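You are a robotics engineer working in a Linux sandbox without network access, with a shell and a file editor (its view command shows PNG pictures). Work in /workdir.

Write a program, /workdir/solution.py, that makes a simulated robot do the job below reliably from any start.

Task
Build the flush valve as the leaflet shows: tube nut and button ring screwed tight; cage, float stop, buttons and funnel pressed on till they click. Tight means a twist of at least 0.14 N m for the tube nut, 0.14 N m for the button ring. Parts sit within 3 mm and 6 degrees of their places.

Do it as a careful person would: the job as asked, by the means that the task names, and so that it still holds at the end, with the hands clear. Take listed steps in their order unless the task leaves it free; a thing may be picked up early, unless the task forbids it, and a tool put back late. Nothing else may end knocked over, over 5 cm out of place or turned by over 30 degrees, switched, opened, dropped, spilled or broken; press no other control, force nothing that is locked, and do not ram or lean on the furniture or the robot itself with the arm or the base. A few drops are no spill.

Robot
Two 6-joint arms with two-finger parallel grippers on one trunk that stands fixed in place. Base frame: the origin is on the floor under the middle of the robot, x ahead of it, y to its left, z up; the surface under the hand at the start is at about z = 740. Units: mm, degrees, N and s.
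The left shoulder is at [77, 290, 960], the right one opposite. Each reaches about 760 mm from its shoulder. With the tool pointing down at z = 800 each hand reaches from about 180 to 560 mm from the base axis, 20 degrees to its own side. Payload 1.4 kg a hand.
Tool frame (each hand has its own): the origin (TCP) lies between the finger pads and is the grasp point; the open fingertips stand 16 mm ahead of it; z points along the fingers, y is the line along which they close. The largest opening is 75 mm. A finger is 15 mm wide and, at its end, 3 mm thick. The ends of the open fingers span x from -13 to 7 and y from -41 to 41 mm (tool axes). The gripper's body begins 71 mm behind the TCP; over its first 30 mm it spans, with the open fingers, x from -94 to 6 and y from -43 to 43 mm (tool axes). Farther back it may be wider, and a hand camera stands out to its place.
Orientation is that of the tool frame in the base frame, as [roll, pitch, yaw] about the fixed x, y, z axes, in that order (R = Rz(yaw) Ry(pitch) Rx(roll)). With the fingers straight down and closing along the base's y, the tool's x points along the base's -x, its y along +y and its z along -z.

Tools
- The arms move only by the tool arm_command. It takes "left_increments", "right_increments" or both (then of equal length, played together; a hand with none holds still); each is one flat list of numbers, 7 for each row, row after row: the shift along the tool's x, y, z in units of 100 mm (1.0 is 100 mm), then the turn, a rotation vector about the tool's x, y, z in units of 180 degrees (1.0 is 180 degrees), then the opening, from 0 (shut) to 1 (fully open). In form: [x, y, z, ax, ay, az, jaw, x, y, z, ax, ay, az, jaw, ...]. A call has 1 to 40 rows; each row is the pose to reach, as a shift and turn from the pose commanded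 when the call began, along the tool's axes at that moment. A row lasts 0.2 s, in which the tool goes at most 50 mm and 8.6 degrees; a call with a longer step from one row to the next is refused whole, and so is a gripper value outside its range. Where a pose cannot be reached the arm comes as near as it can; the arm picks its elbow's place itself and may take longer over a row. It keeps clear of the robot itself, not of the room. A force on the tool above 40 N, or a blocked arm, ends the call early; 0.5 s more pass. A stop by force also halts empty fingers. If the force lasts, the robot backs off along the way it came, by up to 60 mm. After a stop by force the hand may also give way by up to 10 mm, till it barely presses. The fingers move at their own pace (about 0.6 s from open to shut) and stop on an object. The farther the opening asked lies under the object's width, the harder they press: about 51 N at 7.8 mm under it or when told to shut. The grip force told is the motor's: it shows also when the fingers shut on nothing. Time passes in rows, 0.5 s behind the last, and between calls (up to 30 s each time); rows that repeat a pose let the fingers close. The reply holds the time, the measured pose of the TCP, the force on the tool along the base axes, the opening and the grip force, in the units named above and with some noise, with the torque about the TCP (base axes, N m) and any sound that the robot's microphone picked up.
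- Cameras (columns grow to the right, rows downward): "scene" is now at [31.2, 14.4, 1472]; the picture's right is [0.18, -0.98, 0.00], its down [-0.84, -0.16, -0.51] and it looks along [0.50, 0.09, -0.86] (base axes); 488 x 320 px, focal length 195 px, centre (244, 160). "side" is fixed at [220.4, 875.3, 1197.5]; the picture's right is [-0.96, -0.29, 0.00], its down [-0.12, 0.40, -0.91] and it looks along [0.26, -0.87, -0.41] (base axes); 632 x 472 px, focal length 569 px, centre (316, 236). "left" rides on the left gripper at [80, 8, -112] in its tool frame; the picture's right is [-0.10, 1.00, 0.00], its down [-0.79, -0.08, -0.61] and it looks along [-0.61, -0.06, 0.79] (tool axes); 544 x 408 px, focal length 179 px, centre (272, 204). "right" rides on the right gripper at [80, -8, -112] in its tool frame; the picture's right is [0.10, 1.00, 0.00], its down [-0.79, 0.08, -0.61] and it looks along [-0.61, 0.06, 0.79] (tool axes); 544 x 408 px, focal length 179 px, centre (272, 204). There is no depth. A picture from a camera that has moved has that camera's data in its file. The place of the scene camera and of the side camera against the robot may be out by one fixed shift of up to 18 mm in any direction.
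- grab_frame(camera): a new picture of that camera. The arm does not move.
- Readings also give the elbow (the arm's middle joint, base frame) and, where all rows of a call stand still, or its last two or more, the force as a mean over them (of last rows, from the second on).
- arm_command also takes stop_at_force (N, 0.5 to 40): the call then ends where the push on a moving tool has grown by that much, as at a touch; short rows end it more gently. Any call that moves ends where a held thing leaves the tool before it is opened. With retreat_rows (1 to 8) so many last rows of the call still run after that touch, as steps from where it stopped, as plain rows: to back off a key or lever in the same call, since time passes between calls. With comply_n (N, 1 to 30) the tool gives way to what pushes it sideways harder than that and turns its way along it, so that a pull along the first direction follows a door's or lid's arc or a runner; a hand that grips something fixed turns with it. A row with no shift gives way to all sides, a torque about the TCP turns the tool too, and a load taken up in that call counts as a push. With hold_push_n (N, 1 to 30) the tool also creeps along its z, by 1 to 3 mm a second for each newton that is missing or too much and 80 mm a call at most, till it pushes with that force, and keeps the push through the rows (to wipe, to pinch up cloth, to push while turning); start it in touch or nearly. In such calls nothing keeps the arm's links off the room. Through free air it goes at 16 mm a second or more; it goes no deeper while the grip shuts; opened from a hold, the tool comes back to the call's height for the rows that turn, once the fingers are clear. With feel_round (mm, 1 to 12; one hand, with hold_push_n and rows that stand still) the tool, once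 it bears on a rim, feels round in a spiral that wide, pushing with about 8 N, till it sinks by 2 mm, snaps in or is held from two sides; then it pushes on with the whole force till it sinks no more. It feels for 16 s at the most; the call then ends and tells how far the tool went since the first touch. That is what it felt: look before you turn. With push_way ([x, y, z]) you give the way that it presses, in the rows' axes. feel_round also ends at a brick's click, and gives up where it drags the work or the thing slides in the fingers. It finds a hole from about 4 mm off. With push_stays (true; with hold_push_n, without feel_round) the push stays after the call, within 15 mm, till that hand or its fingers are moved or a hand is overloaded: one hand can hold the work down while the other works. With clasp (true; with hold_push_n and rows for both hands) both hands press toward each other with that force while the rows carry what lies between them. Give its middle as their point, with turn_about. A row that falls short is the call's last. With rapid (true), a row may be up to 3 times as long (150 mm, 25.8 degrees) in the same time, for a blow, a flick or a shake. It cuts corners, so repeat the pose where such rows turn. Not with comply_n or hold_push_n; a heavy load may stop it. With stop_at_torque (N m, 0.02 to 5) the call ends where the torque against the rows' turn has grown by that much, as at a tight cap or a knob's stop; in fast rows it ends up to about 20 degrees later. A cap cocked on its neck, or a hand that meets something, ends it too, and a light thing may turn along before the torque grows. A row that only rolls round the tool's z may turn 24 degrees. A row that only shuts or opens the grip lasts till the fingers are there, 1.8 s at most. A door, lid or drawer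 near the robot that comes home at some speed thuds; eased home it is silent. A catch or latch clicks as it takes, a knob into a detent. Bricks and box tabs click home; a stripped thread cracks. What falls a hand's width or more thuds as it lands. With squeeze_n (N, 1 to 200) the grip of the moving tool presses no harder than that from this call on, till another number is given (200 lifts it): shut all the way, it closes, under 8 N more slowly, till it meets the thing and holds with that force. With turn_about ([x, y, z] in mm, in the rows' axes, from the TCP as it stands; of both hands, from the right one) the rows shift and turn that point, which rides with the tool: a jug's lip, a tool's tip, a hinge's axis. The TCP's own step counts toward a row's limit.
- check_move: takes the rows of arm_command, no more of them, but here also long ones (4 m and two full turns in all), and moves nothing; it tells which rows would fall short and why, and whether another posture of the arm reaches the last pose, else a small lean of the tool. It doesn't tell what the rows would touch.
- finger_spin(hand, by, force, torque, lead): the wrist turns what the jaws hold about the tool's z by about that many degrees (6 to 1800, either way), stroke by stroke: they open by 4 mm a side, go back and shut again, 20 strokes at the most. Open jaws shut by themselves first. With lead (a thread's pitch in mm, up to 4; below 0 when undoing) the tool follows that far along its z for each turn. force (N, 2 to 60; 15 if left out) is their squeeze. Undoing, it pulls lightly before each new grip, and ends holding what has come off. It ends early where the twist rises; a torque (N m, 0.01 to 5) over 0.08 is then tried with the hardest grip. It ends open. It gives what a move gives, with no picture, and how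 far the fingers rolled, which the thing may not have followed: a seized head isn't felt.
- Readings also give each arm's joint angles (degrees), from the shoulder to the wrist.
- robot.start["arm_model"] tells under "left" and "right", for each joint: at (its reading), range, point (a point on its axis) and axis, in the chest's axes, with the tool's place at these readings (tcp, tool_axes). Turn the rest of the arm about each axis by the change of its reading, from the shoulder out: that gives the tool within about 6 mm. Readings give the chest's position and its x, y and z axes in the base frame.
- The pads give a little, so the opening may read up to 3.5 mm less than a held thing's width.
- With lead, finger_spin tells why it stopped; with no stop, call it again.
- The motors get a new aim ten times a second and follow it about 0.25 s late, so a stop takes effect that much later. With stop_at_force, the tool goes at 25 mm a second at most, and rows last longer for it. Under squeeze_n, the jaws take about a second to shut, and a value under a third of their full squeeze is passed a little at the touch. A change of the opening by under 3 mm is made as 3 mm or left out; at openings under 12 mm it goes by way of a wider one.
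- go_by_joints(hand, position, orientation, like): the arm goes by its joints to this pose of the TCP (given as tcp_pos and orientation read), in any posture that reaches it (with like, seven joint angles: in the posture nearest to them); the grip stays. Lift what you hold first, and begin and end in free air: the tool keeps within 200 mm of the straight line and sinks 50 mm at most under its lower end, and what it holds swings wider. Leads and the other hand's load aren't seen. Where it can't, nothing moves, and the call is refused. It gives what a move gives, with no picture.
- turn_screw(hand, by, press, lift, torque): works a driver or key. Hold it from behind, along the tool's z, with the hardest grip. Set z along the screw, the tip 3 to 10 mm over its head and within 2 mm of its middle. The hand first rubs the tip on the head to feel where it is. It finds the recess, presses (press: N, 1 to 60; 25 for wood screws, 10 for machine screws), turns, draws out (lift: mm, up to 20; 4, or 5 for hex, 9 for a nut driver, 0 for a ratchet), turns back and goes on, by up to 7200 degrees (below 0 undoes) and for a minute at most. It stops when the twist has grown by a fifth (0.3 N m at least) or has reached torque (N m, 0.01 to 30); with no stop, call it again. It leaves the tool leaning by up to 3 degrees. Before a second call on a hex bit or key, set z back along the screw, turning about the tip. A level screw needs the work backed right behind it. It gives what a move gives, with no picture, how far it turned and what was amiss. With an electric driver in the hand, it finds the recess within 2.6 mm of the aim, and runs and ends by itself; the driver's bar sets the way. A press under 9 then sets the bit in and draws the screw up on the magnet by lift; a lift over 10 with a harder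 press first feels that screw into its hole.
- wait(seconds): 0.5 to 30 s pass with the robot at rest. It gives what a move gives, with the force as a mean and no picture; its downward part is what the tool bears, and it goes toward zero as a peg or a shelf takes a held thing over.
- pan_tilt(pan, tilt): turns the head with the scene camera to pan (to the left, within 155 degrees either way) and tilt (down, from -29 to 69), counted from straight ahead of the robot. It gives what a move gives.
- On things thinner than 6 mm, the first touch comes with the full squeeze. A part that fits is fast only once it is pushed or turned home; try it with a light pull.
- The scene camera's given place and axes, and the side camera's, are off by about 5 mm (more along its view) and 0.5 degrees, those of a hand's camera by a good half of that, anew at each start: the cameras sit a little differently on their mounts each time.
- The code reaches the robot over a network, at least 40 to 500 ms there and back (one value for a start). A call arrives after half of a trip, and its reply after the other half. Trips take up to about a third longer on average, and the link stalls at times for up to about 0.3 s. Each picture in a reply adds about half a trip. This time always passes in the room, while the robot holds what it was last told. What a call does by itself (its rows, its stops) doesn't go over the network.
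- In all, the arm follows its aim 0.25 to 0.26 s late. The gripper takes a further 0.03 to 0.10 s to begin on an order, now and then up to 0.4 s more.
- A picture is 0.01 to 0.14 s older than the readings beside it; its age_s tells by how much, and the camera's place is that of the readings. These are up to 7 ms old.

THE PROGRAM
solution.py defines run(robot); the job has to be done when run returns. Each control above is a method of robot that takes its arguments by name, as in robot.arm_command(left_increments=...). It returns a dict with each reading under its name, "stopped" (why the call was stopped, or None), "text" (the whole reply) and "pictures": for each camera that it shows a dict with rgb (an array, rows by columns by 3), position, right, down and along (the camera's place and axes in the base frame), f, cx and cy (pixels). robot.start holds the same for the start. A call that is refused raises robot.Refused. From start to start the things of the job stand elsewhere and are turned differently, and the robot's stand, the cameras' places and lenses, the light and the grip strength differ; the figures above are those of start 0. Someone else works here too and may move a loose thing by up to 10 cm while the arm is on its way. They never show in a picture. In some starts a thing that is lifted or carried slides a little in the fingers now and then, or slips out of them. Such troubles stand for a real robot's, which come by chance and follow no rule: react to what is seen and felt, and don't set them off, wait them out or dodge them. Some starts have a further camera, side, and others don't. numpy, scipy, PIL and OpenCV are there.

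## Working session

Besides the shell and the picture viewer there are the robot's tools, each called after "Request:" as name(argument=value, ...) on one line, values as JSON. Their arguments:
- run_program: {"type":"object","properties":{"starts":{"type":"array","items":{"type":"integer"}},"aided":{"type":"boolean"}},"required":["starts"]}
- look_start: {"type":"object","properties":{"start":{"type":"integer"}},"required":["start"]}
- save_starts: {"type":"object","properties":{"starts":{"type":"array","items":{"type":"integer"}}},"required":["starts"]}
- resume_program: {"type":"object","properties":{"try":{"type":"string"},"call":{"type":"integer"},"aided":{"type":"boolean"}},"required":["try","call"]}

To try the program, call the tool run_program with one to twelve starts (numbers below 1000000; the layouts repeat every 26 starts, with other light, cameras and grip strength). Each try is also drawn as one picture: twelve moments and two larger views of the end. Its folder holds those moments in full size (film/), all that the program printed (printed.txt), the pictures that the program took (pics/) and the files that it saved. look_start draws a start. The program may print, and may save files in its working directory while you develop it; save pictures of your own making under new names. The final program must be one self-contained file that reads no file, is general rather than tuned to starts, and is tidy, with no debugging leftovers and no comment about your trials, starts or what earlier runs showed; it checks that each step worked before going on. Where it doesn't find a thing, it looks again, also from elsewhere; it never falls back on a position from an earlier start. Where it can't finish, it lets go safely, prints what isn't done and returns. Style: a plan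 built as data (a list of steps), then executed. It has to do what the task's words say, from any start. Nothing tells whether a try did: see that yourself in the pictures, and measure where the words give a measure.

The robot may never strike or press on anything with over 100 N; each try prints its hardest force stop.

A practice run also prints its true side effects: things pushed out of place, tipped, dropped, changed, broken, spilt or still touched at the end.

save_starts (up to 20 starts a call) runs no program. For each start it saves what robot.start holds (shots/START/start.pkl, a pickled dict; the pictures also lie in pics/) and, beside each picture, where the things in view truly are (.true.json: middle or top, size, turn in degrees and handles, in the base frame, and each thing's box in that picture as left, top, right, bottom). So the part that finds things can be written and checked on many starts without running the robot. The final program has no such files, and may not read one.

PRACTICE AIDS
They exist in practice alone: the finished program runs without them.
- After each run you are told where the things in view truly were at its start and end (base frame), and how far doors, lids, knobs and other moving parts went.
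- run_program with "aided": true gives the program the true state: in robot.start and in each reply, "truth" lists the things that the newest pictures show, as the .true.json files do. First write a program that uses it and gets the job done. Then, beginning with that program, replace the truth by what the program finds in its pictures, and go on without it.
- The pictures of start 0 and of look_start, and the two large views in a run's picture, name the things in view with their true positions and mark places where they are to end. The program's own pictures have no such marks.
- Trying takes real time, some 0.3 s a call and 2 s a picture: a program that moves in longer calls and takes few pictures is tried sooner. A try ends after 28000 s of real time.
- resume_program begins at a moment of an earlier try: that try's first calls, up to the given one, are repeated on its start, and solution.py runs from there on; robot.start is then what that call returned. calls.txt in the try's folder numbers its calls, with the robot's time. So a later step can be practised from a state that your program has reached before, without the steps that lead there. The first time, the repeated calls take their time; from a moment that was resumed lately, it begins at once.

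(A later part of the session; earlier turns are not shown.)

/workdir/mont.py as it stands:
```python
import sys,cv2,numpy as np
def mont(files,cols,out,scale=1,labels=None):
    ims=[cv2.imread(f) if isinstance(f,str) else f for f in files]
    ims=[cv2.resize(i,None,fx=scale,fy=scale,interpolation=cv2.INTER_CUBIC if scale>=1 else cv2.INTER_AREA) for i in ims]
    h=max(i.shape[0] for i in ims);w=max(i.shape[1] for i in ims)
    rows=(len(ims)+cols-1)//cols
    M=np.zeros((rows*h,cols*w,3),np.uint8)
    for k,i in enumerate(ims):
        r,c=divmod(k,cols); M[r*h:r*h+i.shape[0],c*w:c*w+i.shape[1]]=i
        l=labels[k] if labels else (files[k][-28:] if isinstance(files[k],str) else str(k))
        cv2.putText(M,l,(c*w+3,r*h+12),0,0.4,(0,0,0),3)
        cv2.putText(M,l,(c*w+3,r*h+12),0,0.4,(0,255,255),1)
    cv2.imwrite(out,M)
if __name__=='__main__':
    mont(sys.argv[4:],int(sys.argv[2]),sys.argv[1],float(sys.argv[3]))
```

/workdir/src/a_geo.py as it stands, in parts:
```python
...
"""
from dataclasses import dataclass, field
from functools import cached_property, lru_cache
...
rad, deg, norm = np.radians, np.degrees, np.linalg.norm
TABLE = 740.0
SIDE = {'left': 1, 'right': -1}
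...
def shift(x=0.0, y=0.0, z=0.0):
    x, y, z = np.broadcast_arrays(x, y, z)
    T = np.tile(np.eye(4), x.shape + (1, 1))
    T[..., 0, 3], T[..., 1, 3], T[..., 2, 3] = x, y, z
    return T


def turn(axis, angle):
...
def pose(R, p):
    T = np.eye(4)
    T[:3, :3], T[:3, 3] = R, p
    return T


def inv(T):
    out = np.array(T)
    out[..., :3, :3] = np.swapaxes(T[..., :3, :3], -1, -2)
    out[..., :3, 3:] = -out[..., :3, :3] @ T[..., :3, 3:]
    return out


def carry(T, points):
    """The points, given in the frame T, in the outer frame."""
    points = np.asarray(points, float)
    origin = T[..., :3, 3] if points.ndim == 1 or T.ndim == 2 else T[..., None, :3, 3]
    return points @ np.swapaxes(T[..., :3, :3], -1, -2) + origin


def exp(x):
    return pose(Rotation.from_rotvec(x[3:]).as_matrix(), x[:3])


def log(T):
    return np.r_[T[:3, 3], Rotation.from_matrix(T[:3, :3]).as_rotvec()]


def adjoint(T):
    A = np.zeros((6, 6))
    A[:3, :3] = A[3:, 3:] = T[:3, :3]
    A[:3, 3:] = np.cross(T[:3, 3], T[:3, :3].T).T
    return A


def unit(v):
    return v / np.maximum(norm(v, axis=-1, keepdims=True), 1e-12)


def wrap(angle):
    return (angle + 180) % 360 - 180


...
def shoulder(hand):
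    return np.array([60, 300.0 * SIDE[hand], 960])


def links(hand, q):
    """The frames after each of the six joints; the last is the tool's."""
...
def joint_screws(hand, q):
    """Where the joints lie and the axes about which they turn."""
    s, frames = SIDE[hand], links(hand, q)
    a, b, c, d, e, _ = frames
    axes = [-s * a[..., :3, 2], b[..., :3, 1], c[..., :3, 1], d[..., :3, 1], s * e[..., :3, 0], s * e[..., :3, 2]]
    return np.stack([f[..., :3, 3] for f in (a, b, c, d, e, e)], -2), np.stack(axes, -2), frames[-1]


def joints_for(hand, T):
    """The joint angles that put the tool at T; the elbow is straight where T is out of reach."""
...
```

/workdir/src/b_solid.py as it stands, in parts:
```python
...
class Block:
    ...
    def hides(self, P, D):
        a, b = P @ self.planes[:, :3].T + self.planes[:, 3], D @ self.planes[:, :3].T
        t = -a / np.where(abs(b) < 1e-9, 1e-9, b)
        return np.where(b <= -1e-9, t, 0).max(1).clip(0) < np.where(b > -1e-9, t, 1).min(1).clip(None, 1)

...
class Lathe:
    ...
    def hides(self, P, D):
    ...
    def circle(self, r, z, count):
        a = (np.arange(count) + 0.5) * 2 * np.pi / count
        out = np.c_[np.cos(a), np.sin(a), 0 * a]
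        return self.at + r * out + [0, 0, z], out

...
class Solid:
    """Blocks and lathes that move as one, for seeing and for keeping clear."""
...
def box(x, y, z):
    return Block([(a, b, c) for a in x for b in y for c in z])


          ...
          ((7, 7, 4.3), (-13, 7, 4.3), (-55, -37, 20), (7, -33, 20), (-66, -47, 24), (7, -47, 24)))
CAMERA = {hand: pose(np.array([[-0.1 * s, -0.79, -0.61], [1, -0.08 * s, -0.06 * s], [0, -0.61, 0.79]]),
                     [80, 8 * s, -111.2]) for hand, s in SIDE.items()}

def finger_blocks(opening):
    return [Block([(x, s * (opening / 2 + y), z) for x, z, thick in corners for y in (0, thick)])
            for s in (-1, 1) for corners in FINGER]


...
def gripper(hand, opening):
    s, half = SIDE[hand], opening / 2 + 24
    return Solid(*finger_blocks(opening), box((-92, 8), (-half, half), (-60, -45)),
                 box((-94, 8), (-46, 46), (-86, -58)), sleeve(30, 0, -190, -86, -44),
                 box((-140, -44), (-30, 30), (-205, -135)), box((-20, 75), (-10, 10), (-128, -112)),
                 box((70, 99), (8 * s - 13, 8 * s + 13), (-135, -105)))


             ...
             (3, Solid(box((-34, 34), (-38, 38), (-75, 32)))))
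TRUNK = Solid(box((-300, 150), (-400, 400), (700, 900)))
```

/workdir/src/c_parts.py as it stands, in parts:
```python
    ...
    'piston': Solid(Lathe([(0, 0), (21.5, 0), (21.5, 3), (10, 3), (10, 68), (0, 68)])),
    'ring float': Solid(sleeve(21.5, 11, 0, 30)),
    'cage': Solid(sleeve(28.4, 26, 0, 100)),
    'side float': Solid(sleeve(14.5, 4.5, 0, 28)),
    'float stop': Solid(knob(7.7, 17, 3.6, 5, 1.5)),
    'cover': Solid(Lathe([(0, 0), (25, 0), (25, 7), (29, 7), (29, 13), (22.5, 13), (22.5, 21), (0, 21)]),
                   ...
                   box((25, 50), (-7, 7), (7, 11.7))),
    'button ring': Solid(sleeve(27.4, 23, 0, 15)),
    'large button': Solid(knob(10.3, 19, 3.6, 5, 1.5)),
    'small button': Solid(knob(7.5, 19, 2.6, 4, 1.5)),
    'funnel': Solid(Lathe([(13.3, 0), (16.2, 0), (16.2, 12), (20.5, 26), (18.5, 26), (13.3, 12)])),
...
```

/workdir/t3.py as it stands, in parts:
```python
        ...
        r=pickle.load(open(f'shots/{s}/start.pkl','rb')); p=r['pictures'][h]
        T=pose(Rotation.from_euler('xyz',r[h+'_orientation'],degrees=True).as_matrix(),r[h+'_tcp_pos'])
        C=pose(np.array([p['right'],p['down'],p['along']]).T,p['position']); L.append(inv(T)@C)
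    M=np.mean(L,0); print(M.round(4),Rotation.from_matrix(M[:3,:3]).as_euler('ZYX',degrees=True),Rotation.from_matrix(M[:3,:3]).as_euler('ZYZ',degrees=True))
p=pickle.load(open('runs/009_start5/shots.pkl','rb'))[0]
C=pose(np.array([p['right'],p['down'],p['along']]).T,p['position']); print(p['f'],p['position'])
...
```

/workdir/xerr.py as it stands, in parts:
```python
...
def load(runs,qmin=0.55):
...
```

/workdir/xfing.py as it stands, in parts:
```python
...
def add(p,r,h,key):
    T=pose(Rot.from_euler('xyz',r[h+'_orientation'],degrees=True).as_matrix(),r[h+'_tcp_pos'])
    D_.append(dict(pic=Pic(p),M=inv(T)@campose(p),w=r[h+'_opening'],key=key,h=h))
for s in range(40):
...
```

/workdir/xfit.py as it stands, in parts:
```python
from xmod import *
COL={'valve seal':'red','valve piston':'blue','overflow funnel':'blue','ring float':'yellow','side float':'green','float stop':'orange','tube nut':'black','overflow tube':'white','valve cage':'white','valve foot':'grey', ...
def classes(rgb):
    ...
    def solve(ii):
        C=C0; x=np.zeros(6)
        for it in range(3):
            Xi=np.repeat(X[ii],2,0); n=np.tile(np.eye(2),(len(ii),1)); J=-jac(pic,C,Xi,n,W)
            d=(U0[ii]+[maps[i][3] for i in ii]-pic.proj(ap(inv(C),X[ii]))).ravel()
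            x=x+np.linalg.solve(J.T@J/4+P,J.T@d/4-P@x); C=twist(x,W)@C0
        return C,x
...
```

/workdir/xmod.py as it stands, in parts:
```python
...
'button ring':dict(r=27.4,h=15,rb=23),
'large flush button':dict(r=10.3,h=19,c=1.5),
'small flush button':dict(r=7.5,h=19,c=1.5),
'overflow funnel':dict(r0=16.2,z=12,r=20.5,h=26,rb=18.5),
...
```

```bash
cd /workdir/src; python3 - <<'E'
s=open('b_solid.py').read()
a=s.index('CAMERA = {'); b=s.index('def finger_blocks')
s=s[:a]+'\n\n'+s[b:]
s=s.replace("box((-300, 150), (-400, 400), (700, 900))","box((-300, 165), (-390, 390), (700, 895))")
open('b_solid.py','w').write(s)
E
cat > d_picture.py <<'E'


# ---------------------------------------------------------------- pictures

HUES = {'red': (2, 12, 0.5), 'orange': (23, 11, 0.66), 'yellow': (48, 13, 0.62), 'green': (125, 40, 0.35),
        'blue': (220, 25, 0.5)}
WOOD = np.array([1.0, 0.83, 0.58])


def ramp(x, zero, one):
    return np.clip((x - zero) / (one - zero), 0, 1)


@dataclass
class Edges:
    """The visible edges of a solid: points in its own frame, pixels, outward normals and lengths in the picture."""
    points: np.ndarray
    pixels: np.ndarray
    normals: np.ndarray
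    length: np.ndarray
    outline: np.ndarray
    seen: float

    @property
    def size(self):
        return np.ptp(self.pixels, axis=0).max()

    @property
    def weight(self):
        return self.length * np.where(self.outline, 1, 0.5)


class Picture:
    def __init__(self, shot):
        self.focal, self.centre = shot['f'], np.array([shot['cx'], shot['cy']]) - 0.5
        self.rgb = shot['rgb'].astype(np.float32)
        self.extent = np.array(self.rgb.shape[1::-1])
        axes = Rotation.from_matrix(np.array([shot['right'], shot['down'], shot['along']]).T)
        self.stated = pose(axes.as_matrix(), shot['position'])
        self.tints = {}

    def project(self, X):
        return X[..., :2] / X[..., 2:].clip(1) * self.focal + self.centre

    def on_level(self, camera, pixels, z):
        """Where the rays through the pixels come down to the height z."""
        flat = (np.asarray(pixels) - self.centre) / self.focal
        ray = flat @ camera[:3, :2].T + camera[:3, 2]
        return camera[:3, 3] + ray * (z - camera[2, 3]) / ray[..., 2:].clip(None, -0.01)

    def inside(self, pixels, border=3):
        return ((pixels > border) & (pixels < self.extent - 1 - border)).all(-1)

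    @staticmethod
    def sample(image, pixels, how=cv2.INTER_LINEAR):
        grid = pixels.astype(np.float32).reshape(len(pixels), -1, 2)
        values = cv2.remap(image, grid, None, how, borderMode=cv2.BORDER_REPLICATE)
        return values.reshape(pixels.shape[:-1] + image.shape[2:])

    @cached_property
    def smooth(self):
        return cv2.GaussianBlur(self.rgb, (0, 0), 0.7)

    @cached_property
    def grain(self):
        """The direction of the edge at each pixel as a doubled angle, of length 1 where the edge is clear."""
        gx, gy = (cv2.Sobel(self.smooth, -1, *order, scale=1 / 8) for order in ((1, 0), (0, 1)))
        xx, yy, xy = (cv2.transform(a * b, np.ones((1, 3))) for a, b in ((gx, gx), (gy, gy), (gx, gy)))
        return np.dstack([xx - yy, 2 * xy]) / (xx + yy + 25)[..., None]

    @cached_property
    def hsv(self):
        """Hue, saturation and value, with the colour cast taken out by the look of the table."""
        h, s, v = cv2.split(cv2.cvtColor(self.smooth[::4, ::4] / 255, cv2.COLOR_RGB2HSV))
        wood = (h > 22) & (h < 55) & (s > 0.28) & (s < 0.6) & (v > 0.25) & (v < 0.95)
        table = np.median(self.smooth[::4, ::4][wood], axis=0) if wood.mean() > 0.04 else 170 * WOOD
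        return cv2.split(cv2.cvtColor(self.smooth * np.float32(WOOD / table), cv2.COLOR_RGB2HSV))

    @cached_property
    def oddness(self):
        """How unlike the table round it each pixel is, from 0 to 1."""
        small = self.smooth[::4, ::4].astype(np.uint8)
        around = cv2.resize(cv2.medianBlur(small, 13), tuple(self.extent)).astype(np.float32)
        ratio = cv2.log((self.smooth + 10) / (around + 10))
        hue = cv2.magnitude(ratio[..., 0] - ratio[..., 1], ratio[..., 2] - ratio[..., 1])
        light = ratio[..., 1] - cv2.GaussianBlur(ratio[..., 1], (0, 0), 3)
        return np.maximum(ramp(hue, 0.05, 0.14), ramp(abs(light), 0.06, 0.2))

    def tint(self, colour):
        """How well each pixel fits a colour, from 0 to 1."""
        if colour not in self.tints:
            h, s, v = self.hsv
            if colour in HUES:
                hue, width, vivid = HUES[colour]
                fit = ramp(abs(wrap(h - hue)), width + 3, width - 3) * ramp(s, vivid - 0.06, vivid + 0.06)
                fit *= ramp(v, 0.1, 0.2)
            elif colour == 'black':
                fit = ramp(v, 0.45, 0.25)
            elif colour == 'white':
                fit = ramp(s, 0.32, 0.2) * ramp(v, 0.45, 0.7)
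            elif colour == 'grey':
                fit = np.maximum(ramp(s, 0.3, 0.18), (abs(h - 215) < 40) & (s < 0.45)) * ramp(v, 0.12, 0.22)
            elif colour == 'wood':
                fit = ramp(abs(h - 36), 18, 12) * ramp(s, 0.24, 0.34) * ramp(s, 0.68, 0.6)
            else:
                fit = self.oddness
            self.tints[colour] = fit.astype(np.float32)
        return self.tints[colour]

    def edges(self, camera, solid, T, screens=()):
        """The edges of a solid at T that neither it nor the screens, pairs of solid and pose, hide."""
        M, eye = inv(camera) @ T, carry(inv(T), camera[:3, 3])
        points, tangents, outward, length, outline = solid.edges(eye)
        X = carry(M, points)
        pixels = self.project(X)
        lifted = points + 0.1 * outward + unit(eye - points)
        free = ~solid.hides(lifted, eye)
        keep = free & (X[:, 2] > 20) & self.inside(pixels)
        for screen, S in screens:
            if keep.any():
                keep[keep] = ~screen.hides(carry(inv(S) @ T, lifted[keep]), carry(inv(S), camera[:3, 3]))
        if keep.sum() < 10:
            return None
        X, pixels = X[keep], pixels[keep]
        along, out = (100 * (self.project(X + 0.01 * v[keep] @ M[:3, :3].T) - pixels) for v in (tangents, outward))
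        normals = unit(along)[:, ::-1] * [1, -1]
        normals *= np.where((normals * out).sum(1) < 0, -1, 1)[:, None]
        return Edges(points[keep], pixels, normals, length[keep] * norm(along, axis=1), outline[keep],
                     length[keep].sum() / length[free].sum())

    def scores(self, edges, colour, reach):
        """How well the edges and the colour within them fit at each shift of up to reach pixels."""
        low, high = np.floor(edges.pixels.min(0)).astype(int) - 4, np.ceil(edges.pixels.max(0)).astype(int) + 5
        width, height = high - low
        (nx, ny), weight = edges.normals.T, edges.weight / edges.weight.sum()
        rim = weight * edges.outline / max(weight @ edges.outline, 1e-6) * 0.6

        def splat(pixels, values):
            corner, image = np.floor(pixels).astype(int), 0
            for step in ((0, 0), (0, 1), (1, 0), (1, 1)):
                x, y = (corner + step - low).T
                image += np.bincount(y * width + x, values * (1 - abs(pixels - corner - step)).prod(1), width * height)
            return image.reshape(height, width)

        def window(image):
            return cv2.warpAffine(image, np.float32([[1, 0, reach - low[0]], [0, 1, reach - low[1]]]),
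                                  (width + 2 * reach, height + 2 * reach), flags=cv2.INTER_NEAREST)

        kernel = np.dstack([splat(edges.pixels, weight * (nx * nx - ny * ny)), splat(edges.pixels, weight * 2 * nx * ny),
                            splat(edges.pixels - 1.3 * edges.normals, rim) - splat(edges.pixels + 2 * edges.normals, rim)])
        return cv2.matchTemplate(np.dstack([window(self.grain), window(self.tint(colour))]),
                                 kernel.astype(np.float32), cv2.TM_CCORR)

    def match(self, edges, spread):
        """For each edge point, how far out the likeliest step in colour lies, and how strong it is."""
        reach = np.ceil(min(2.5 * np.max(spread), 9)) + 1
        steps = np.arange(-reach, reach + 0.1, 0.5)
        line = edges.pixels[:, None] + edges.normals[:, None] * steps[:, None]
        aside = (edges.normals[:, ::-1] * [1, -1])[:, None]
        values = sum(self.sample(self.rgb, line + k * aside, cv2.INTER_CUBIC) for k in (-0.8, 0, 0.8)) / 3
        slope, steps = norm(values[:, 2:] - values[:, :-2], axis=2), steps[2:-2]
        before, here, after = slope[:, :-2], slope[:, 1:-1], slope[:, 2:]
        merit = ((here >= before) & (here > after) & (here > 5)) * np.sqrt(here)
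        merit = merit * np.exp(-0.5 * (steps / np.reshape(spread, (-1, 1))) ** 2)
        best = np.arange(len(merit)), merit.argmax(1)
        a, b, c = before[best], here[best], after[best]
        found = merit[best] > 0
        return found * (steps[best[1]] + 0.25 * (a - c) / np.minimum(a - 2 * b + c, -1e-6)), found * b

    def gain(self, M, points, normals):
        """Pixels along the normals for each small move of the solid, which stands at M before the camera."""
        X = carry(M, points)
        g = np.c_[normals, -(normals * X[:, :2]).sum(1) / X[:, 2]] * self.focal / X[:, 2:] @ M[:3, :3]
        return np.c_[g, np.cross(points, g)]

    def agreement(self, edges, colour):
        """The share of the edges that the picture bears out, and the share of the inside that has the colour."""
        offset, strength = self.match(edges, 1.0)
        (nx, ny), grain = edges.normals.T, self.sample(self.grain, edges.pixels)
        aligned = grain[:, 0] * (nx * nx - ny * ny) + grain[:, 1] * 2 * nx * ny > 0.5 * norm(grain, axis=1)
        hit = (strength > 0) * aligned * ramp(abs(offset), 1.3, 0.5)
        inside = self.sample(self.tint(colour), edges.pixels - 1.3 * edges.normals)
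        return (np.average(hit, weights=edges.weight),
                np.average(inside, weights=edges.length * (edges.outline + 1e-3)))
E
cat > e_belief.py <<'E'


# ---------------------------------------------------------------- what is known, and how surely

def spread(mm, degrees):
    return np.r_[np.broadcast_to(mm, 3), rad(np.broadcast_to(degrees, 3))]


# An arm's errors: joint offsets, their drift with posture, the joints' give under the hand's weight, the shoulder's pose.
OFFSET, DRIFT, GIVE, BASE = (slice(6 * k, 6 * k + 6) for k in range(4))
ARM_SPREAD = np.r_[1.2, 1.2, 1.2, 4, 4, 4, 0.15, 0.2, 0.2, 0.3, 0.3, 0.3, 0, 0.5, 0.5, 1, 1, 1, spread(10, 0.6)]
HAND_MASS_CENTRE = np.array([-44, 0, -110.0])


def weight_levers(points, axes, tool):
    return np.cross(axes, carry(tool, HAND_MASS_CENTRE)[..., None, :] - points)[..., 2] / -100


class Belief:
    """An iterated Kalman filter over both arms' errors and a tree of poses: cameras, parts and their parents."""

    def __init__(self, names):
        self.slot, size = {}, 0
        for name in (*SIDE, *names):
            width = len(ARM_SPREAD) if name in SIDE else 6
            self.slot[name], size = slice(size, size + width), size + width
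        self.cov = np.zeros((size, size))
        self.errors, self.joints, self.local, self.parent = {}, {}, {}, {}
        for hand in SIDE:
            self.errors[hand] = 0 * ARM_SPREAD
            self.cov[self.slot[hand], self.slot[hand]] = np.diag(ARM_SPREAD ** 2)

    def __contains__(self, name):
        return name in self.local

    def read(self, hand, q):
        """Takes new joint readings; the drift fades and is renewed as the joints move."""
        moved = abs(q - self.joints.get(hand, q))
        self.joints[hand] = q
        keep = np.exp(-(moved.sum() / 300 + 0.15 * np.tanh(moved.max() / 2) ** 2))
        rows = np.arange(len(self.cov))[self.slot[hand]][DRIFT]
        self.errors[hand] = np.array(self.errors[hand])
        self.errors[hand][DRIFT] *= keep
        self.cov[rows] *= keep
        self.cov[:, rows] *= keep
        self.cov[rows, rows] += (1 - keep ** 2) * ARM_SPREAD[DRIFT] ** 2

    def base(self, hand):
        return shift(*shoulder(hand)) @ exp(self.errors[hand][BASE]) @ shift(*-shoulder(hand))

    def bend(self, hand, q):
        e = self.errors[hand]
        return e[OFFSET] + e[DRIFT] + e[GIVE] * weight_levers(*joint_screws(hand, q))

    def tool(self, hand, q):
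        """Where the tool truly is at these readings."""
        return self.base(hand) @ links(hand, q + self.bend(hand, q))[-1]

    def reach(self, hand, T):
        """The readings at which the tool truly is at T."""
        q = joints_for(hand, inv(self.base(hand)) @ T)
        return q - self.bend(hand, q - self.errors[hand][OFFSET])

    def frame(self, name):
        """A pose in the base frame, and how its small moves in its own axes hang on the state."""
        if name in SIDE:
            q = self.joints[name]
            points, axes, T = joint_screws(name, q + self.bend(name, q))
            turns = adjoint(inv(T)) @ rad(np.c_[np.cross(points, axes), axes].T)
            J = np.zeros((6, len(self.cov)))
            J[:, self.slot[name]] = np.c_[turns, turns, turns * weight_levers(points, axes, T),
                                          adjoint(inv(T) @ shift(*shoulder(name)))]
            return self.base(name) @ T, J
        if name is None:
            return np.eye(4), np.zeros((6, len(self.cov)))
        T, J = self.frame(self.parent[name])
        J = adjoint(inv(self.local[name])) @ J
        J[:, self.slot[name]] += np.eye(6)
        return T @ self.local[name], J

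    def __getitem__(self, name):
        if name in SIDE:
            return self.tool(name, self.joints[name])
        return np.eye(4) if name is None else self[self.parent[name]] @ self.local[name]

    def relative(self, seen_from, name):
        """The pose of name in the frame of an earlier frame() result, with its Jacobian."""
        (C, JC), (T, J) = seen_from, self.frame(name)
        return inv(C) @ T, J - adjoint(inv(T) @ C) @ JC

    def put(self, name, parent, local, sigma, axes=None):
        """Starts afresh with a pose in the parent's frame."""
        self.parent[name], self.local[name] = parent, local
        self.cov[self.slot[name]] = self.cov[:, self.slot[name]] = 0
        self.loosen(name, sigma, axes)

    def loosen(self, name, sigma, axes=None):
        """Allows for an unseen move, given along the axes of a frame that is told in the parent's (default: these)."""
        local = self.local[name]
        A = adjoint(inv(local) @ (shift(*local[:3, 3]) if axes is None else axes))
        self.cov[self.slot[name], self.slot[name]] += A * sigma ** 2 @ A.T

    def forget(self, name):
        del self.local[name], self.parent[name]
        self.cov[self.slot[name]] = self.cov[:, self.slot[name]] = 0

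    def copy(self):
        twin = copy(self)
        for key in ('cov', 'errors', 'joints', 'local', 'parent'):
            setattr(twin, key, getattr(self, key).copy())
        return twin

    def updated(self, H, z):
        """The belief after measurements z = H dx + unit noise, and the step dx to it."""
        PH = self.cov @ H.T
        K = np.linalg.solve(H @ PH + np.eye(len(z)), PH.T).T
        dx, new = K @ z, self.copy()
        new.cov = self.cov - K @ PH.T
        new.cov = (new.cov + new.cov.T) / 2
        new.errors = {hand: e + dx[self.slot[hand]] for hand, e in self.errors.items()}
        new.local = {name: T @ exp(dx[self.slot[name]]) for name, T in self.local.items()}
        return new, dx


def edge_evidence(picture, M, edges, targets, weight, scale):
    """Boils the matched edges of one solid down to six rows of unit noise; edges may all seem a little out or aside."""
    miss = ((targets - picture.project(carry(M, edges.points))) * edges.normals).sum(1)
    J = np.c_[picture.gain(M, edges.points, edges.normals), 0.25 * edges.outline, 0.12 * edges.normals]
    weight = weight / (1 + (miss / scale) ** 2)
    weight = weight / (1 + weight.sum() / 80) / 0.35 ** 2
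    A, b = J.T * weight @ J, J.T * weight @ miss
    nuisance = A[:6, 6:] @ np.linalg.inv(A[6:, 6:] + np.eye(3))
    power, axes = np.linalg.eigh(A[:6, :6] - nuisance @ A[6:, :6])
    root = np.sqrt(power.clip(1e-6))
    return root[:, None] * axes.T, axes.T @ (b[:6] - nuisance @ b[6:]) / root


def peaks(scores, count):
    """The highest local maxima of a map of shifts, as pairs of score and shift."""
    y, x = np.nonzero(scores >= cv2.dilate(scores, np.ones((5, 5), np.uint8)))
    return [(scores[y[k], x[k]], np.array([x[k], y[k]]) - len(scores) // 2) for k in np.argsort(-scores[y, x])[:count]]


def consistent_shifts(candidates, cov):
    """The likeliest choice among candidates (index, gain, shift), given the joint covariance of all shifts."""
    best, best_total = {}, 0
    for seed in sorted(candidates, key=lambda c: -c[1])[:6]:
        mean, C, chosen, total, left = np.zeros(len(cov)), cov, {}, 0, [seed]
        while left:
            rated = []
            for k, gain, offset in left:
                at = slice(2 * k, 2 * k + 2)
                miss = offset - mean[at]
                surprise = miss @ np.linalg.solve(C[at, at], miss)
                rated.append((gain - surprise / 2 if surprise < 20 else -1, k, at, miss, offset))
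            gain, k, at, miss, offset = max(rated, key=lambda r: r[0])
            if gain <= 0:
                break
            K = C[:, at] @ np.linalg.inv(C[at, at])
            mean, C, chosen[k], total = mean + K @ miss, C - K @ C[at], offset, total + gain
            left = [c for c in candidates if c[0] not in chosen]
        if total > best_total:
            best, best_total = chosen, total
    return best


def align(prior, picture, camera, solids, screens):
    """Fits the belief to the edges of the solids (name: solid and colour); screens(belief, name) may hide them.

    Returns the new belief and, for each solid in view, its edges and how well the picture bears them out.
    """
    def edges_of(belief, names):
        C = belief[camera]
        found = {name: picture.edges(C, solids[name][0], belief[name], screens(belief, name)) for name in names}
        return {name: edges for name, edges in found.items() if edges and edges.size > 5}

    in_view, eye = edges_of(prior, solids), prior.frame(camera)
    names, rows, slack, candidates = list(in_view), [], [], []
    for k, (name, edges) in enumerate(in_view.items()):
        M, J = prior.relative(eye, name)
        rows.append(picture.gain(M, np.tile(edges.points.mean(0), (2, 1)), np.eye(2)) @ J)
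        slack += [1.2 + 0.015 * edges.size] * 2
        reach = int(min(3.5 * np.sqrt(np.diag(rows[k] @ prior.cov @ rows[k].T).max()) + 4, 60))
        candidates += [(k, 25 * (score - 0.2), offset)
                       for score, offset in peaks(picture.scores(edges, solids[name][1], reach), 4) if score > 0.2]
    chosen = {}
    if candidates:
        H, slack = np.vstack(rows), np.array(slack)
        chosen = consistent_shifts(candidates, H @ prior.cov @ H.T + np.diag(slack ** 2))
    rating = {name: (edges, 0.0) for name, edges in in_view.items()}
    while chosen:
        pick = np.ravel([(2 * k, 2 * k + 1) for k in chosen])
        belief, dx = prior.updated(H[pick] / slack[pick, None], np.ravel(list(chosen.values())) / slack[pick])
        doubt = belief.cov
        for shrink in (1.0, 0.5, 0.0):
            matched, eye = {}, belief.frame(camera)
            for name, edges in edges_of(belief, [names[k] for k in chosen]).items():
                M, J = belief.relative(eye, name)
                G = picture.gain(M, edges.points, edges.normals)
                sigma = np.hypot(0.8, shrink * np.sqrt((G @ (J @ doubt @ J.T) * G).sum(1)))
                offset, strength = picture.match(edges, sigma)
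                weight = edges.weight / edges.length.clip(2) * strength / (strength + 15)
                weight *= 0.4 if solids[name][1] == 'chrome' else 1
                matched[name] = edges, edges.pixels + offset[:, None] * edges.normals, weight, 0.6 * sigma
            for _ in range(2 * bool(matched)):
                eye, blocks = belief.frame(camera), []
                for name, evidence in matched.items():
                    M, J = belief.relative(eye, name)
                    A, z = edge_evidence(picture, M, *evidence)
                    blocks.append(np.c_[A @ J, z + A @ J @ dx])
                blocks = np.vstack(blocks)
                belief, dx = prior.updated(blocks[:, :-1], blocks[:, -1])
        for name, edges in edges_of(belief, matched).items():
            shape, colour = picture.agreement(edges, solids[name][1])
            rating[name] = edges, shape * min(1, 0.4 + 1.2 * colour)
        good = {k: offset for k, offset in chosen.items() if rating[names[k]][1] > FAIR}
        if len(good) == len(chosen):
            return belief, rating
        chosen = good
    return prior, rating


FAIR = 0.35
E
sed -i 's/^from dataclasses import/from copy import copy\nfrom dataclasses import/' a_geo.py
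cd /workdir; cat > build.py <<'E'
import glob
def source(): return ''.join(open(f).read() for f in sorted(glob.glob('/workdir/src/*.py')))
if __name__=='__main__': open('/workdir/core.py','w').write(source())
E
cat > dv.py <<'E'
"""dev helpers"""
import os
os.environ['OMP_NUM_THREADS']=os.environ['OPENBLAS_NUM_THREADS']='1'
import build
if not os.path.exists('/workdir/core.py') or open('/workdir/core.py').read()!=build.source(): open('/workdir/core.py','w').write(build.source())
from core import *
import core,pickle,time,glob,sys
from mont import mont
np.set_printoptions(precision=2,suppress=True,linewidth=170)
NAME={'valve foot':'foot','overflow tube':'tube','tube nut':'nut','valve seal':'seal','valve piston':'piston','ring float':'ring float','valve cage':'cage','side float':'side float','float stop':'float stop','valve cover':'cover','button ring':'button ring','large flush button':'large button','small flush button':'small button','overflow funnel':'funnel'}
def readpose(r,h): return pose(Rotation.from_euler('xyz',r[h+'_orientation'],degrees=True).as_matrix(),r[h+'_tcp_pos'])
def truepose(t):
    n=NAME[t['name']]; R=turn('z',t['yaw'])
    if t['tilt']>45: R=R@turn('x',90)
    T=shift(*t['centre'])@R@shift(*-SHAPES[n].middle)
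    if t['tilt']<45 and t['foot_top_z'][0]<741: T[2,3]=TABLE
    return T
def overlay(pic,C,items,k=3,box=None,flip=True,gamma=1,dots=True):
    h,w=pic.rgb.shape[:2]; x0,y0,x1,y1=[int(v) for v in (box if box is not None else (0,0,w,h))]; x0,y0=max(0,x0),max(0,y0)
    im=cv2.resize((255*(pic.rgb[y0:y1,x0:x1,::-1]/255)**gamma).astype(np.uint8),None,fx=k,fy=k,interpolation=cv2.INTER_CUBIC).copy()
    for i,(s,T) in enumerate(items):
        e=pic.edges(C,s,T,items[:i]+items[i+1:])
        if e is None or not dots: continue
        for u,o in zip(e.pixels,e.outline): cv2.circle(im,tuple(int(v) for v in (((u-[x0,y0]+.5)*k-.5)*8)),6,(255,0,255) if o else (0,255,0),-1,cv2.LINE_AA,3)
    return im[::-1,::-1].copy() if flip else im
E
cat > t4.py <<'E'
from dv import *
def runone(run,verbose=False,keep=None):
    S=pickle.load(open(run+'/shots.pkl','rb')); B=Belief(list(SHAPES)+['left camera','right camera','head']); tr={}
    for p in S: tr.update(p['truth'])
    for n,t in tr.items():
        if n in NAME: B.put(NAME[n],None,truepose(t),spread([1,1,.1],[.1,.1,2]) if t['tilt']<45 else spread([1,1,.5],[2,2,2]))
    out=[]
    for i,p in enumerate(S):
        h=p['cam']
        if h not in SIDE: continue
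        pic=Picture(p); cam=h+' camera'
        for g in SIDE: B.read(g,joints_for(g,readpose(p['read'],g)))
        if cam not in B: B.put(cam,h,inv(readpose(p['read'],h))@pic.stated,spread(3,.3))
        G=gripper(h,round(p['read'][h+'_opening']))
        def screens(b,name):
            if cache.get('b') is not b: cache.update(b=b,L={n:(SHAPES[n],b[n]) for n in SHAPES if n in b}); cache['L'][h]=(Solid(*G.pieces[:-2]),b[h])
            return [v for n,v in cache['L'].items() if n!=name]
        cache={}
        t=time.time(); B0=B; B,R=align(B,pic,cam,{n:(SHAPES[n],COLOUR[n]) for n in SHAPES if n in B},screens)
        d=log(inv(B0[h])@B[h])
        if verbose: print(i,h[0],'%.2f'%(time.time()-t),d[:3].round(1),deg(d[3:]).round(1),' '.join('%s%s:%d'%(n[:2],n[-2:],100*q) for n,(e,q) in R.items()))
        out.append((i,pic,B,R,d))
    return out
if __name__=='__main__':
    for run in sys.argv[1:]:
        out=runone(run,True); B=out[-1][2]
        for h in SIDE: print(B.errors[h][OFFSET],B.errors[h][GIVE],B.errors[h][BASE][:3],deg(B.errors[h][BASE][3:]))
E
python3 t4.py runs/008_start0
```

```text
2 l 0.18 [-5.4 11.8  2.3] [ 0.9 -4.7  2. ] foot:78 pion:83 cage:88 siat:97 flop:95 laon:65
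3 l 0.15 [ 0.6 -2.   2.2] [-0.   0.4 -0.4] foot:79 pion:77 riat:98 cage:84 flop:88 laon:57 fuel:49
4 l 0.41 [ 0.4 -0.6  0.9] [ 0.  -0.  -0.1] foot:70 tube:90 nuut:89 seal:81 pion:86 riat:67 cage:90 siat:98 flop:86 coer:60 bung:86 smon:38 fuel:25
5 l 0.21 [-0.1 -1.   0.4] [-0.1  0.2 -0. ] foot:64 tube:72 nuut:85 seal:94 pion:91 riat:96 cage:84 coer:66 laon:67 fuel:76
6 l 0.21 [ 1.5 -1.4  0.2] [0.1 0.2 0.2] foot:56 tube:90 nuut:82 riat:96 cage:96 coer:64 bung:84 laon:80 smon:41 fuel:79
7 l 0.23 [-0.   0.1  1.5] [ 0.1  0.2 -0.2] foot:67 nuut:0 seal:80 pion:80 riat:0 cage:83 siat:97
8 l 0.24 [-1.7 -0.5  1.3] [ 0.2 -0.   0.1] foot:53 tube:96 nuut:88 seal:89 pion:92 riat:96 cage:80 siat:94 coer:70 bung:85 laon:76 fuel:88
9 l 0.13 [-2.   0.8 -0.3] [-0.2 -0.1 -0. ] foot:59 tube:99 nuut:88 seal:76 bung:79 smon:35
10 l 0.16 [ 0.2 -1.  -0.2] [0.2 0.1 0.2] foot:60 nuut:80 seal:87 riat:99 siat:91 laon:80 fuel:86
11 l 0.24 [-0.  -0.2  0.1] [-0.2  0.2 -0.1] foot:58 seal:76 riat:98 bung:100 laon:69 smon:39 fuel:31
12 l 0.19 [ 0.4  1.  -0.4] [-0.1  0.  -0.1] foot:67 seal:86 pion:75 riat:100 cage:86 siat:96 bung:77 laon:76 smon:35
13 l 0.30 [-1.  -0.4  0.2] [ 0.1 -0.3  0.2] foot:83 tube:88 nuut:0 seal:79 pion:99 siat:98 flop:93 coer:52 bung:80 smon:30
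14 l 0.30 [ 0.1  0.9 -0.3] [ 0.   0.1 -0.3] foot:64 nuut:86 seal:77 pion:87 riat:93 cage:90 siat:93 flop:87 coer:18 fuel:88
15 l 0.31 [-0.3 -0.  -0.2] [-0.1 -0.1  0. ] foot:58 tube:96 nuut:82 seal:83 riat:97 coer:62 bung:80 laon:79 smon:30 fuel:89
16 l 0.15 [ 0.2  0.3 -0.1] [-0.1 -0.1  0.1] foot:55 tube:81 nuut:85 seal:87 riat:95 laon:76 smon:39
17 r 0.15 [15.6  4.  -1.4] [ 0.1  2.1 -3.8] tube:34 nuut:34 riat:32 coer:0 bung:89 smon:15 fuel:0
18 r 0.24 [-12.9  -6.8   5.1] [-0.2 -0.2 -4.1] foot:32 tube:95 nuut:51 riat:92 coer:69 bung:82 laon:71 smon:23 fuel:61
19 r 0.29 [-1.7  1.4  2.4] [ 0.2 -0.2 -0. ] foot:56 tube:95 nuut:94 seal:83 pion:87 cage:79 siat:97 flop:81 bung:85 smon:23
20 r 0.35 [ 1.   0.9 -0.6] [0.2 0.1 0.1] foot:44 tube:98 nuut:81 seal:78 pion:96 riat:96 cage:77 coer:73 bung:80 laon:75 smon:29 fuel:81
21 r 0.23 [0.6 1.1 1.3] [ 0.1  0.1 -0.3] foot:43 tube:92 nuut:80 seal:81 pion:89 riat:94 cage:83 siat:97 flop:75 coer:65 laon:72 fuel:76
22 r 0.28 [ 0.1 -0.8 -0.7] [ 0.3 -0.   0.2] foot:49 tube:96 nuut:81 seal:76 coer:66 bung:80 smon:25 fuel:85
23 r 0.21 [ 2.6 -1.6 -1.6] [-0.1 -0.4 -0.2] foot:49 tube:71 seal:81 siat:97 bung:76 smon:26
24 r 0.28 [-1.   0.9  1.6] [-0.1  0.3  0.1] foot:49 seal:87 pion:89 cage:83 siat:93 flop:88 laon:76 smon:34
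25 r 0.16 [-0.5 -1.2  0.8] [ 0.  -0.  -0.3] foot:51 seal:78 riat:96 cage:45 siat:95 laon:76
26 r 0.17 [-0.3 -0.9  0.3] [-0.1 -0.1  0. ] foot:47 seal:81 pion:92 riat:95 cage:66 siat:100 laon:69
27 r 0.29 [-0.5  1.4 -0.1] [0.2 0.  0. ] foot:55 tube:94 nuut:77 seal:78 riat:44 coer:68 bung:80 smon:11 fuel:76
28 r 0.18 [0.2 0.  0.1] [-0.3  0.2 -0.1] foot:49 tube:93 seal:84 pion:93 cage:77 siat:97 coer:61 bung:80
29 r 0.32 [0.2 0.3 0.2] [ 0.1 -0.1 -0. ] foot:52 tube:97 seal:80 pion:88 riat:93 cage:77 siat:97 flop:90 coer:31 bung:82 smon:20
30 r 0.33 [-0.5 -0.8  0. ] [-0.2 -0.2  0.2] foot:51 tube:62 nuut:80 seal:70 riat:97 cage:71 coer:55 bung:75 laon:66 smon:32 fuel:65
31 r 0.23 [ 0.4 -0.3 -0.7] [-0.1 -0.  -0.3] foot:53 seal:76 riat:97 laon:70 smon:29 fuel:58
[-0.48 -0.17 -0.18 -4.05 -1.57 -2.35] [ 0.    0.1   0.06  0.38  0.2  -0.  ] [-16.65  -1.79  -1.9 ] [-0.02 -0.42  0.12]
[ 0.16  1.18  0.58  0.69  0.44 -7.72] [ 0.   -0.04  0.07  0.85  0.68  0.  ] [8.16 5.26 3.08] [-0.13 -0.96  0.04]
```

```bash
cd /workdir; cat > t3.py <<'E'
from dv import *
from t4 import runone
best={}
for run in ['runs/009_start23','runs/009_start6','runs/008_start0','runs/009_start17']:
    for i,pic,B,R,d in runone(run):
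        h='left' if norm(pic.stated[:3,3]-B['left camera'][:3,3])<40 else 'right'
        for n,(e,q) in R.items():
            if q>.3 and e.seen>.9:
                X=carry(inv(B[h+' camera'])@B[n],SHAPES[n].middle); best.setdefault(n,[]).append((norm(X),pic,B[h+' camera'],B[n],e))
L=[]
for n,ii in(('foot',(0,1,2,3,5)),('cover',(0,1,2,3))):
    v=sorted(best[n],key=lambda a:a[0])
    for i in ii:
        d,pic,C,T,e=v[i]; c=e.pixels.mean(0); r=e.size*.56; k=int(620/(2*r)+.5)
        L.append(cv2.resize(overlay(pic,C,[(SHAPES[n],T)],k,(*(c-r),*(c+r)),gamma=.8),None,fx=620/(2*r*k),fy=620/(2*r*k)))
mont(L,3,'v/a.png')
E
python3 t3.py
```

```text
Traceback (most recent call last):
  File "/workdir/t3.py", line 9, in <module>
    X=carry(inv(B[h+' camera'])@B[n],SHAPES[n].middle); best.setdefault(n,[]).append((norm(X),pic,B[h+' camera'],B[n],e))
                ~^^^^^^^^^^^^^
  File "/workdir/core.py", line 663, in __getitem__
    return np.eye(4) if name is None else self[self.parent[name]] @ self.local[name]
                                               ~~~~~~~~~~~^^^^^^
KeyError: 'right camera'
```

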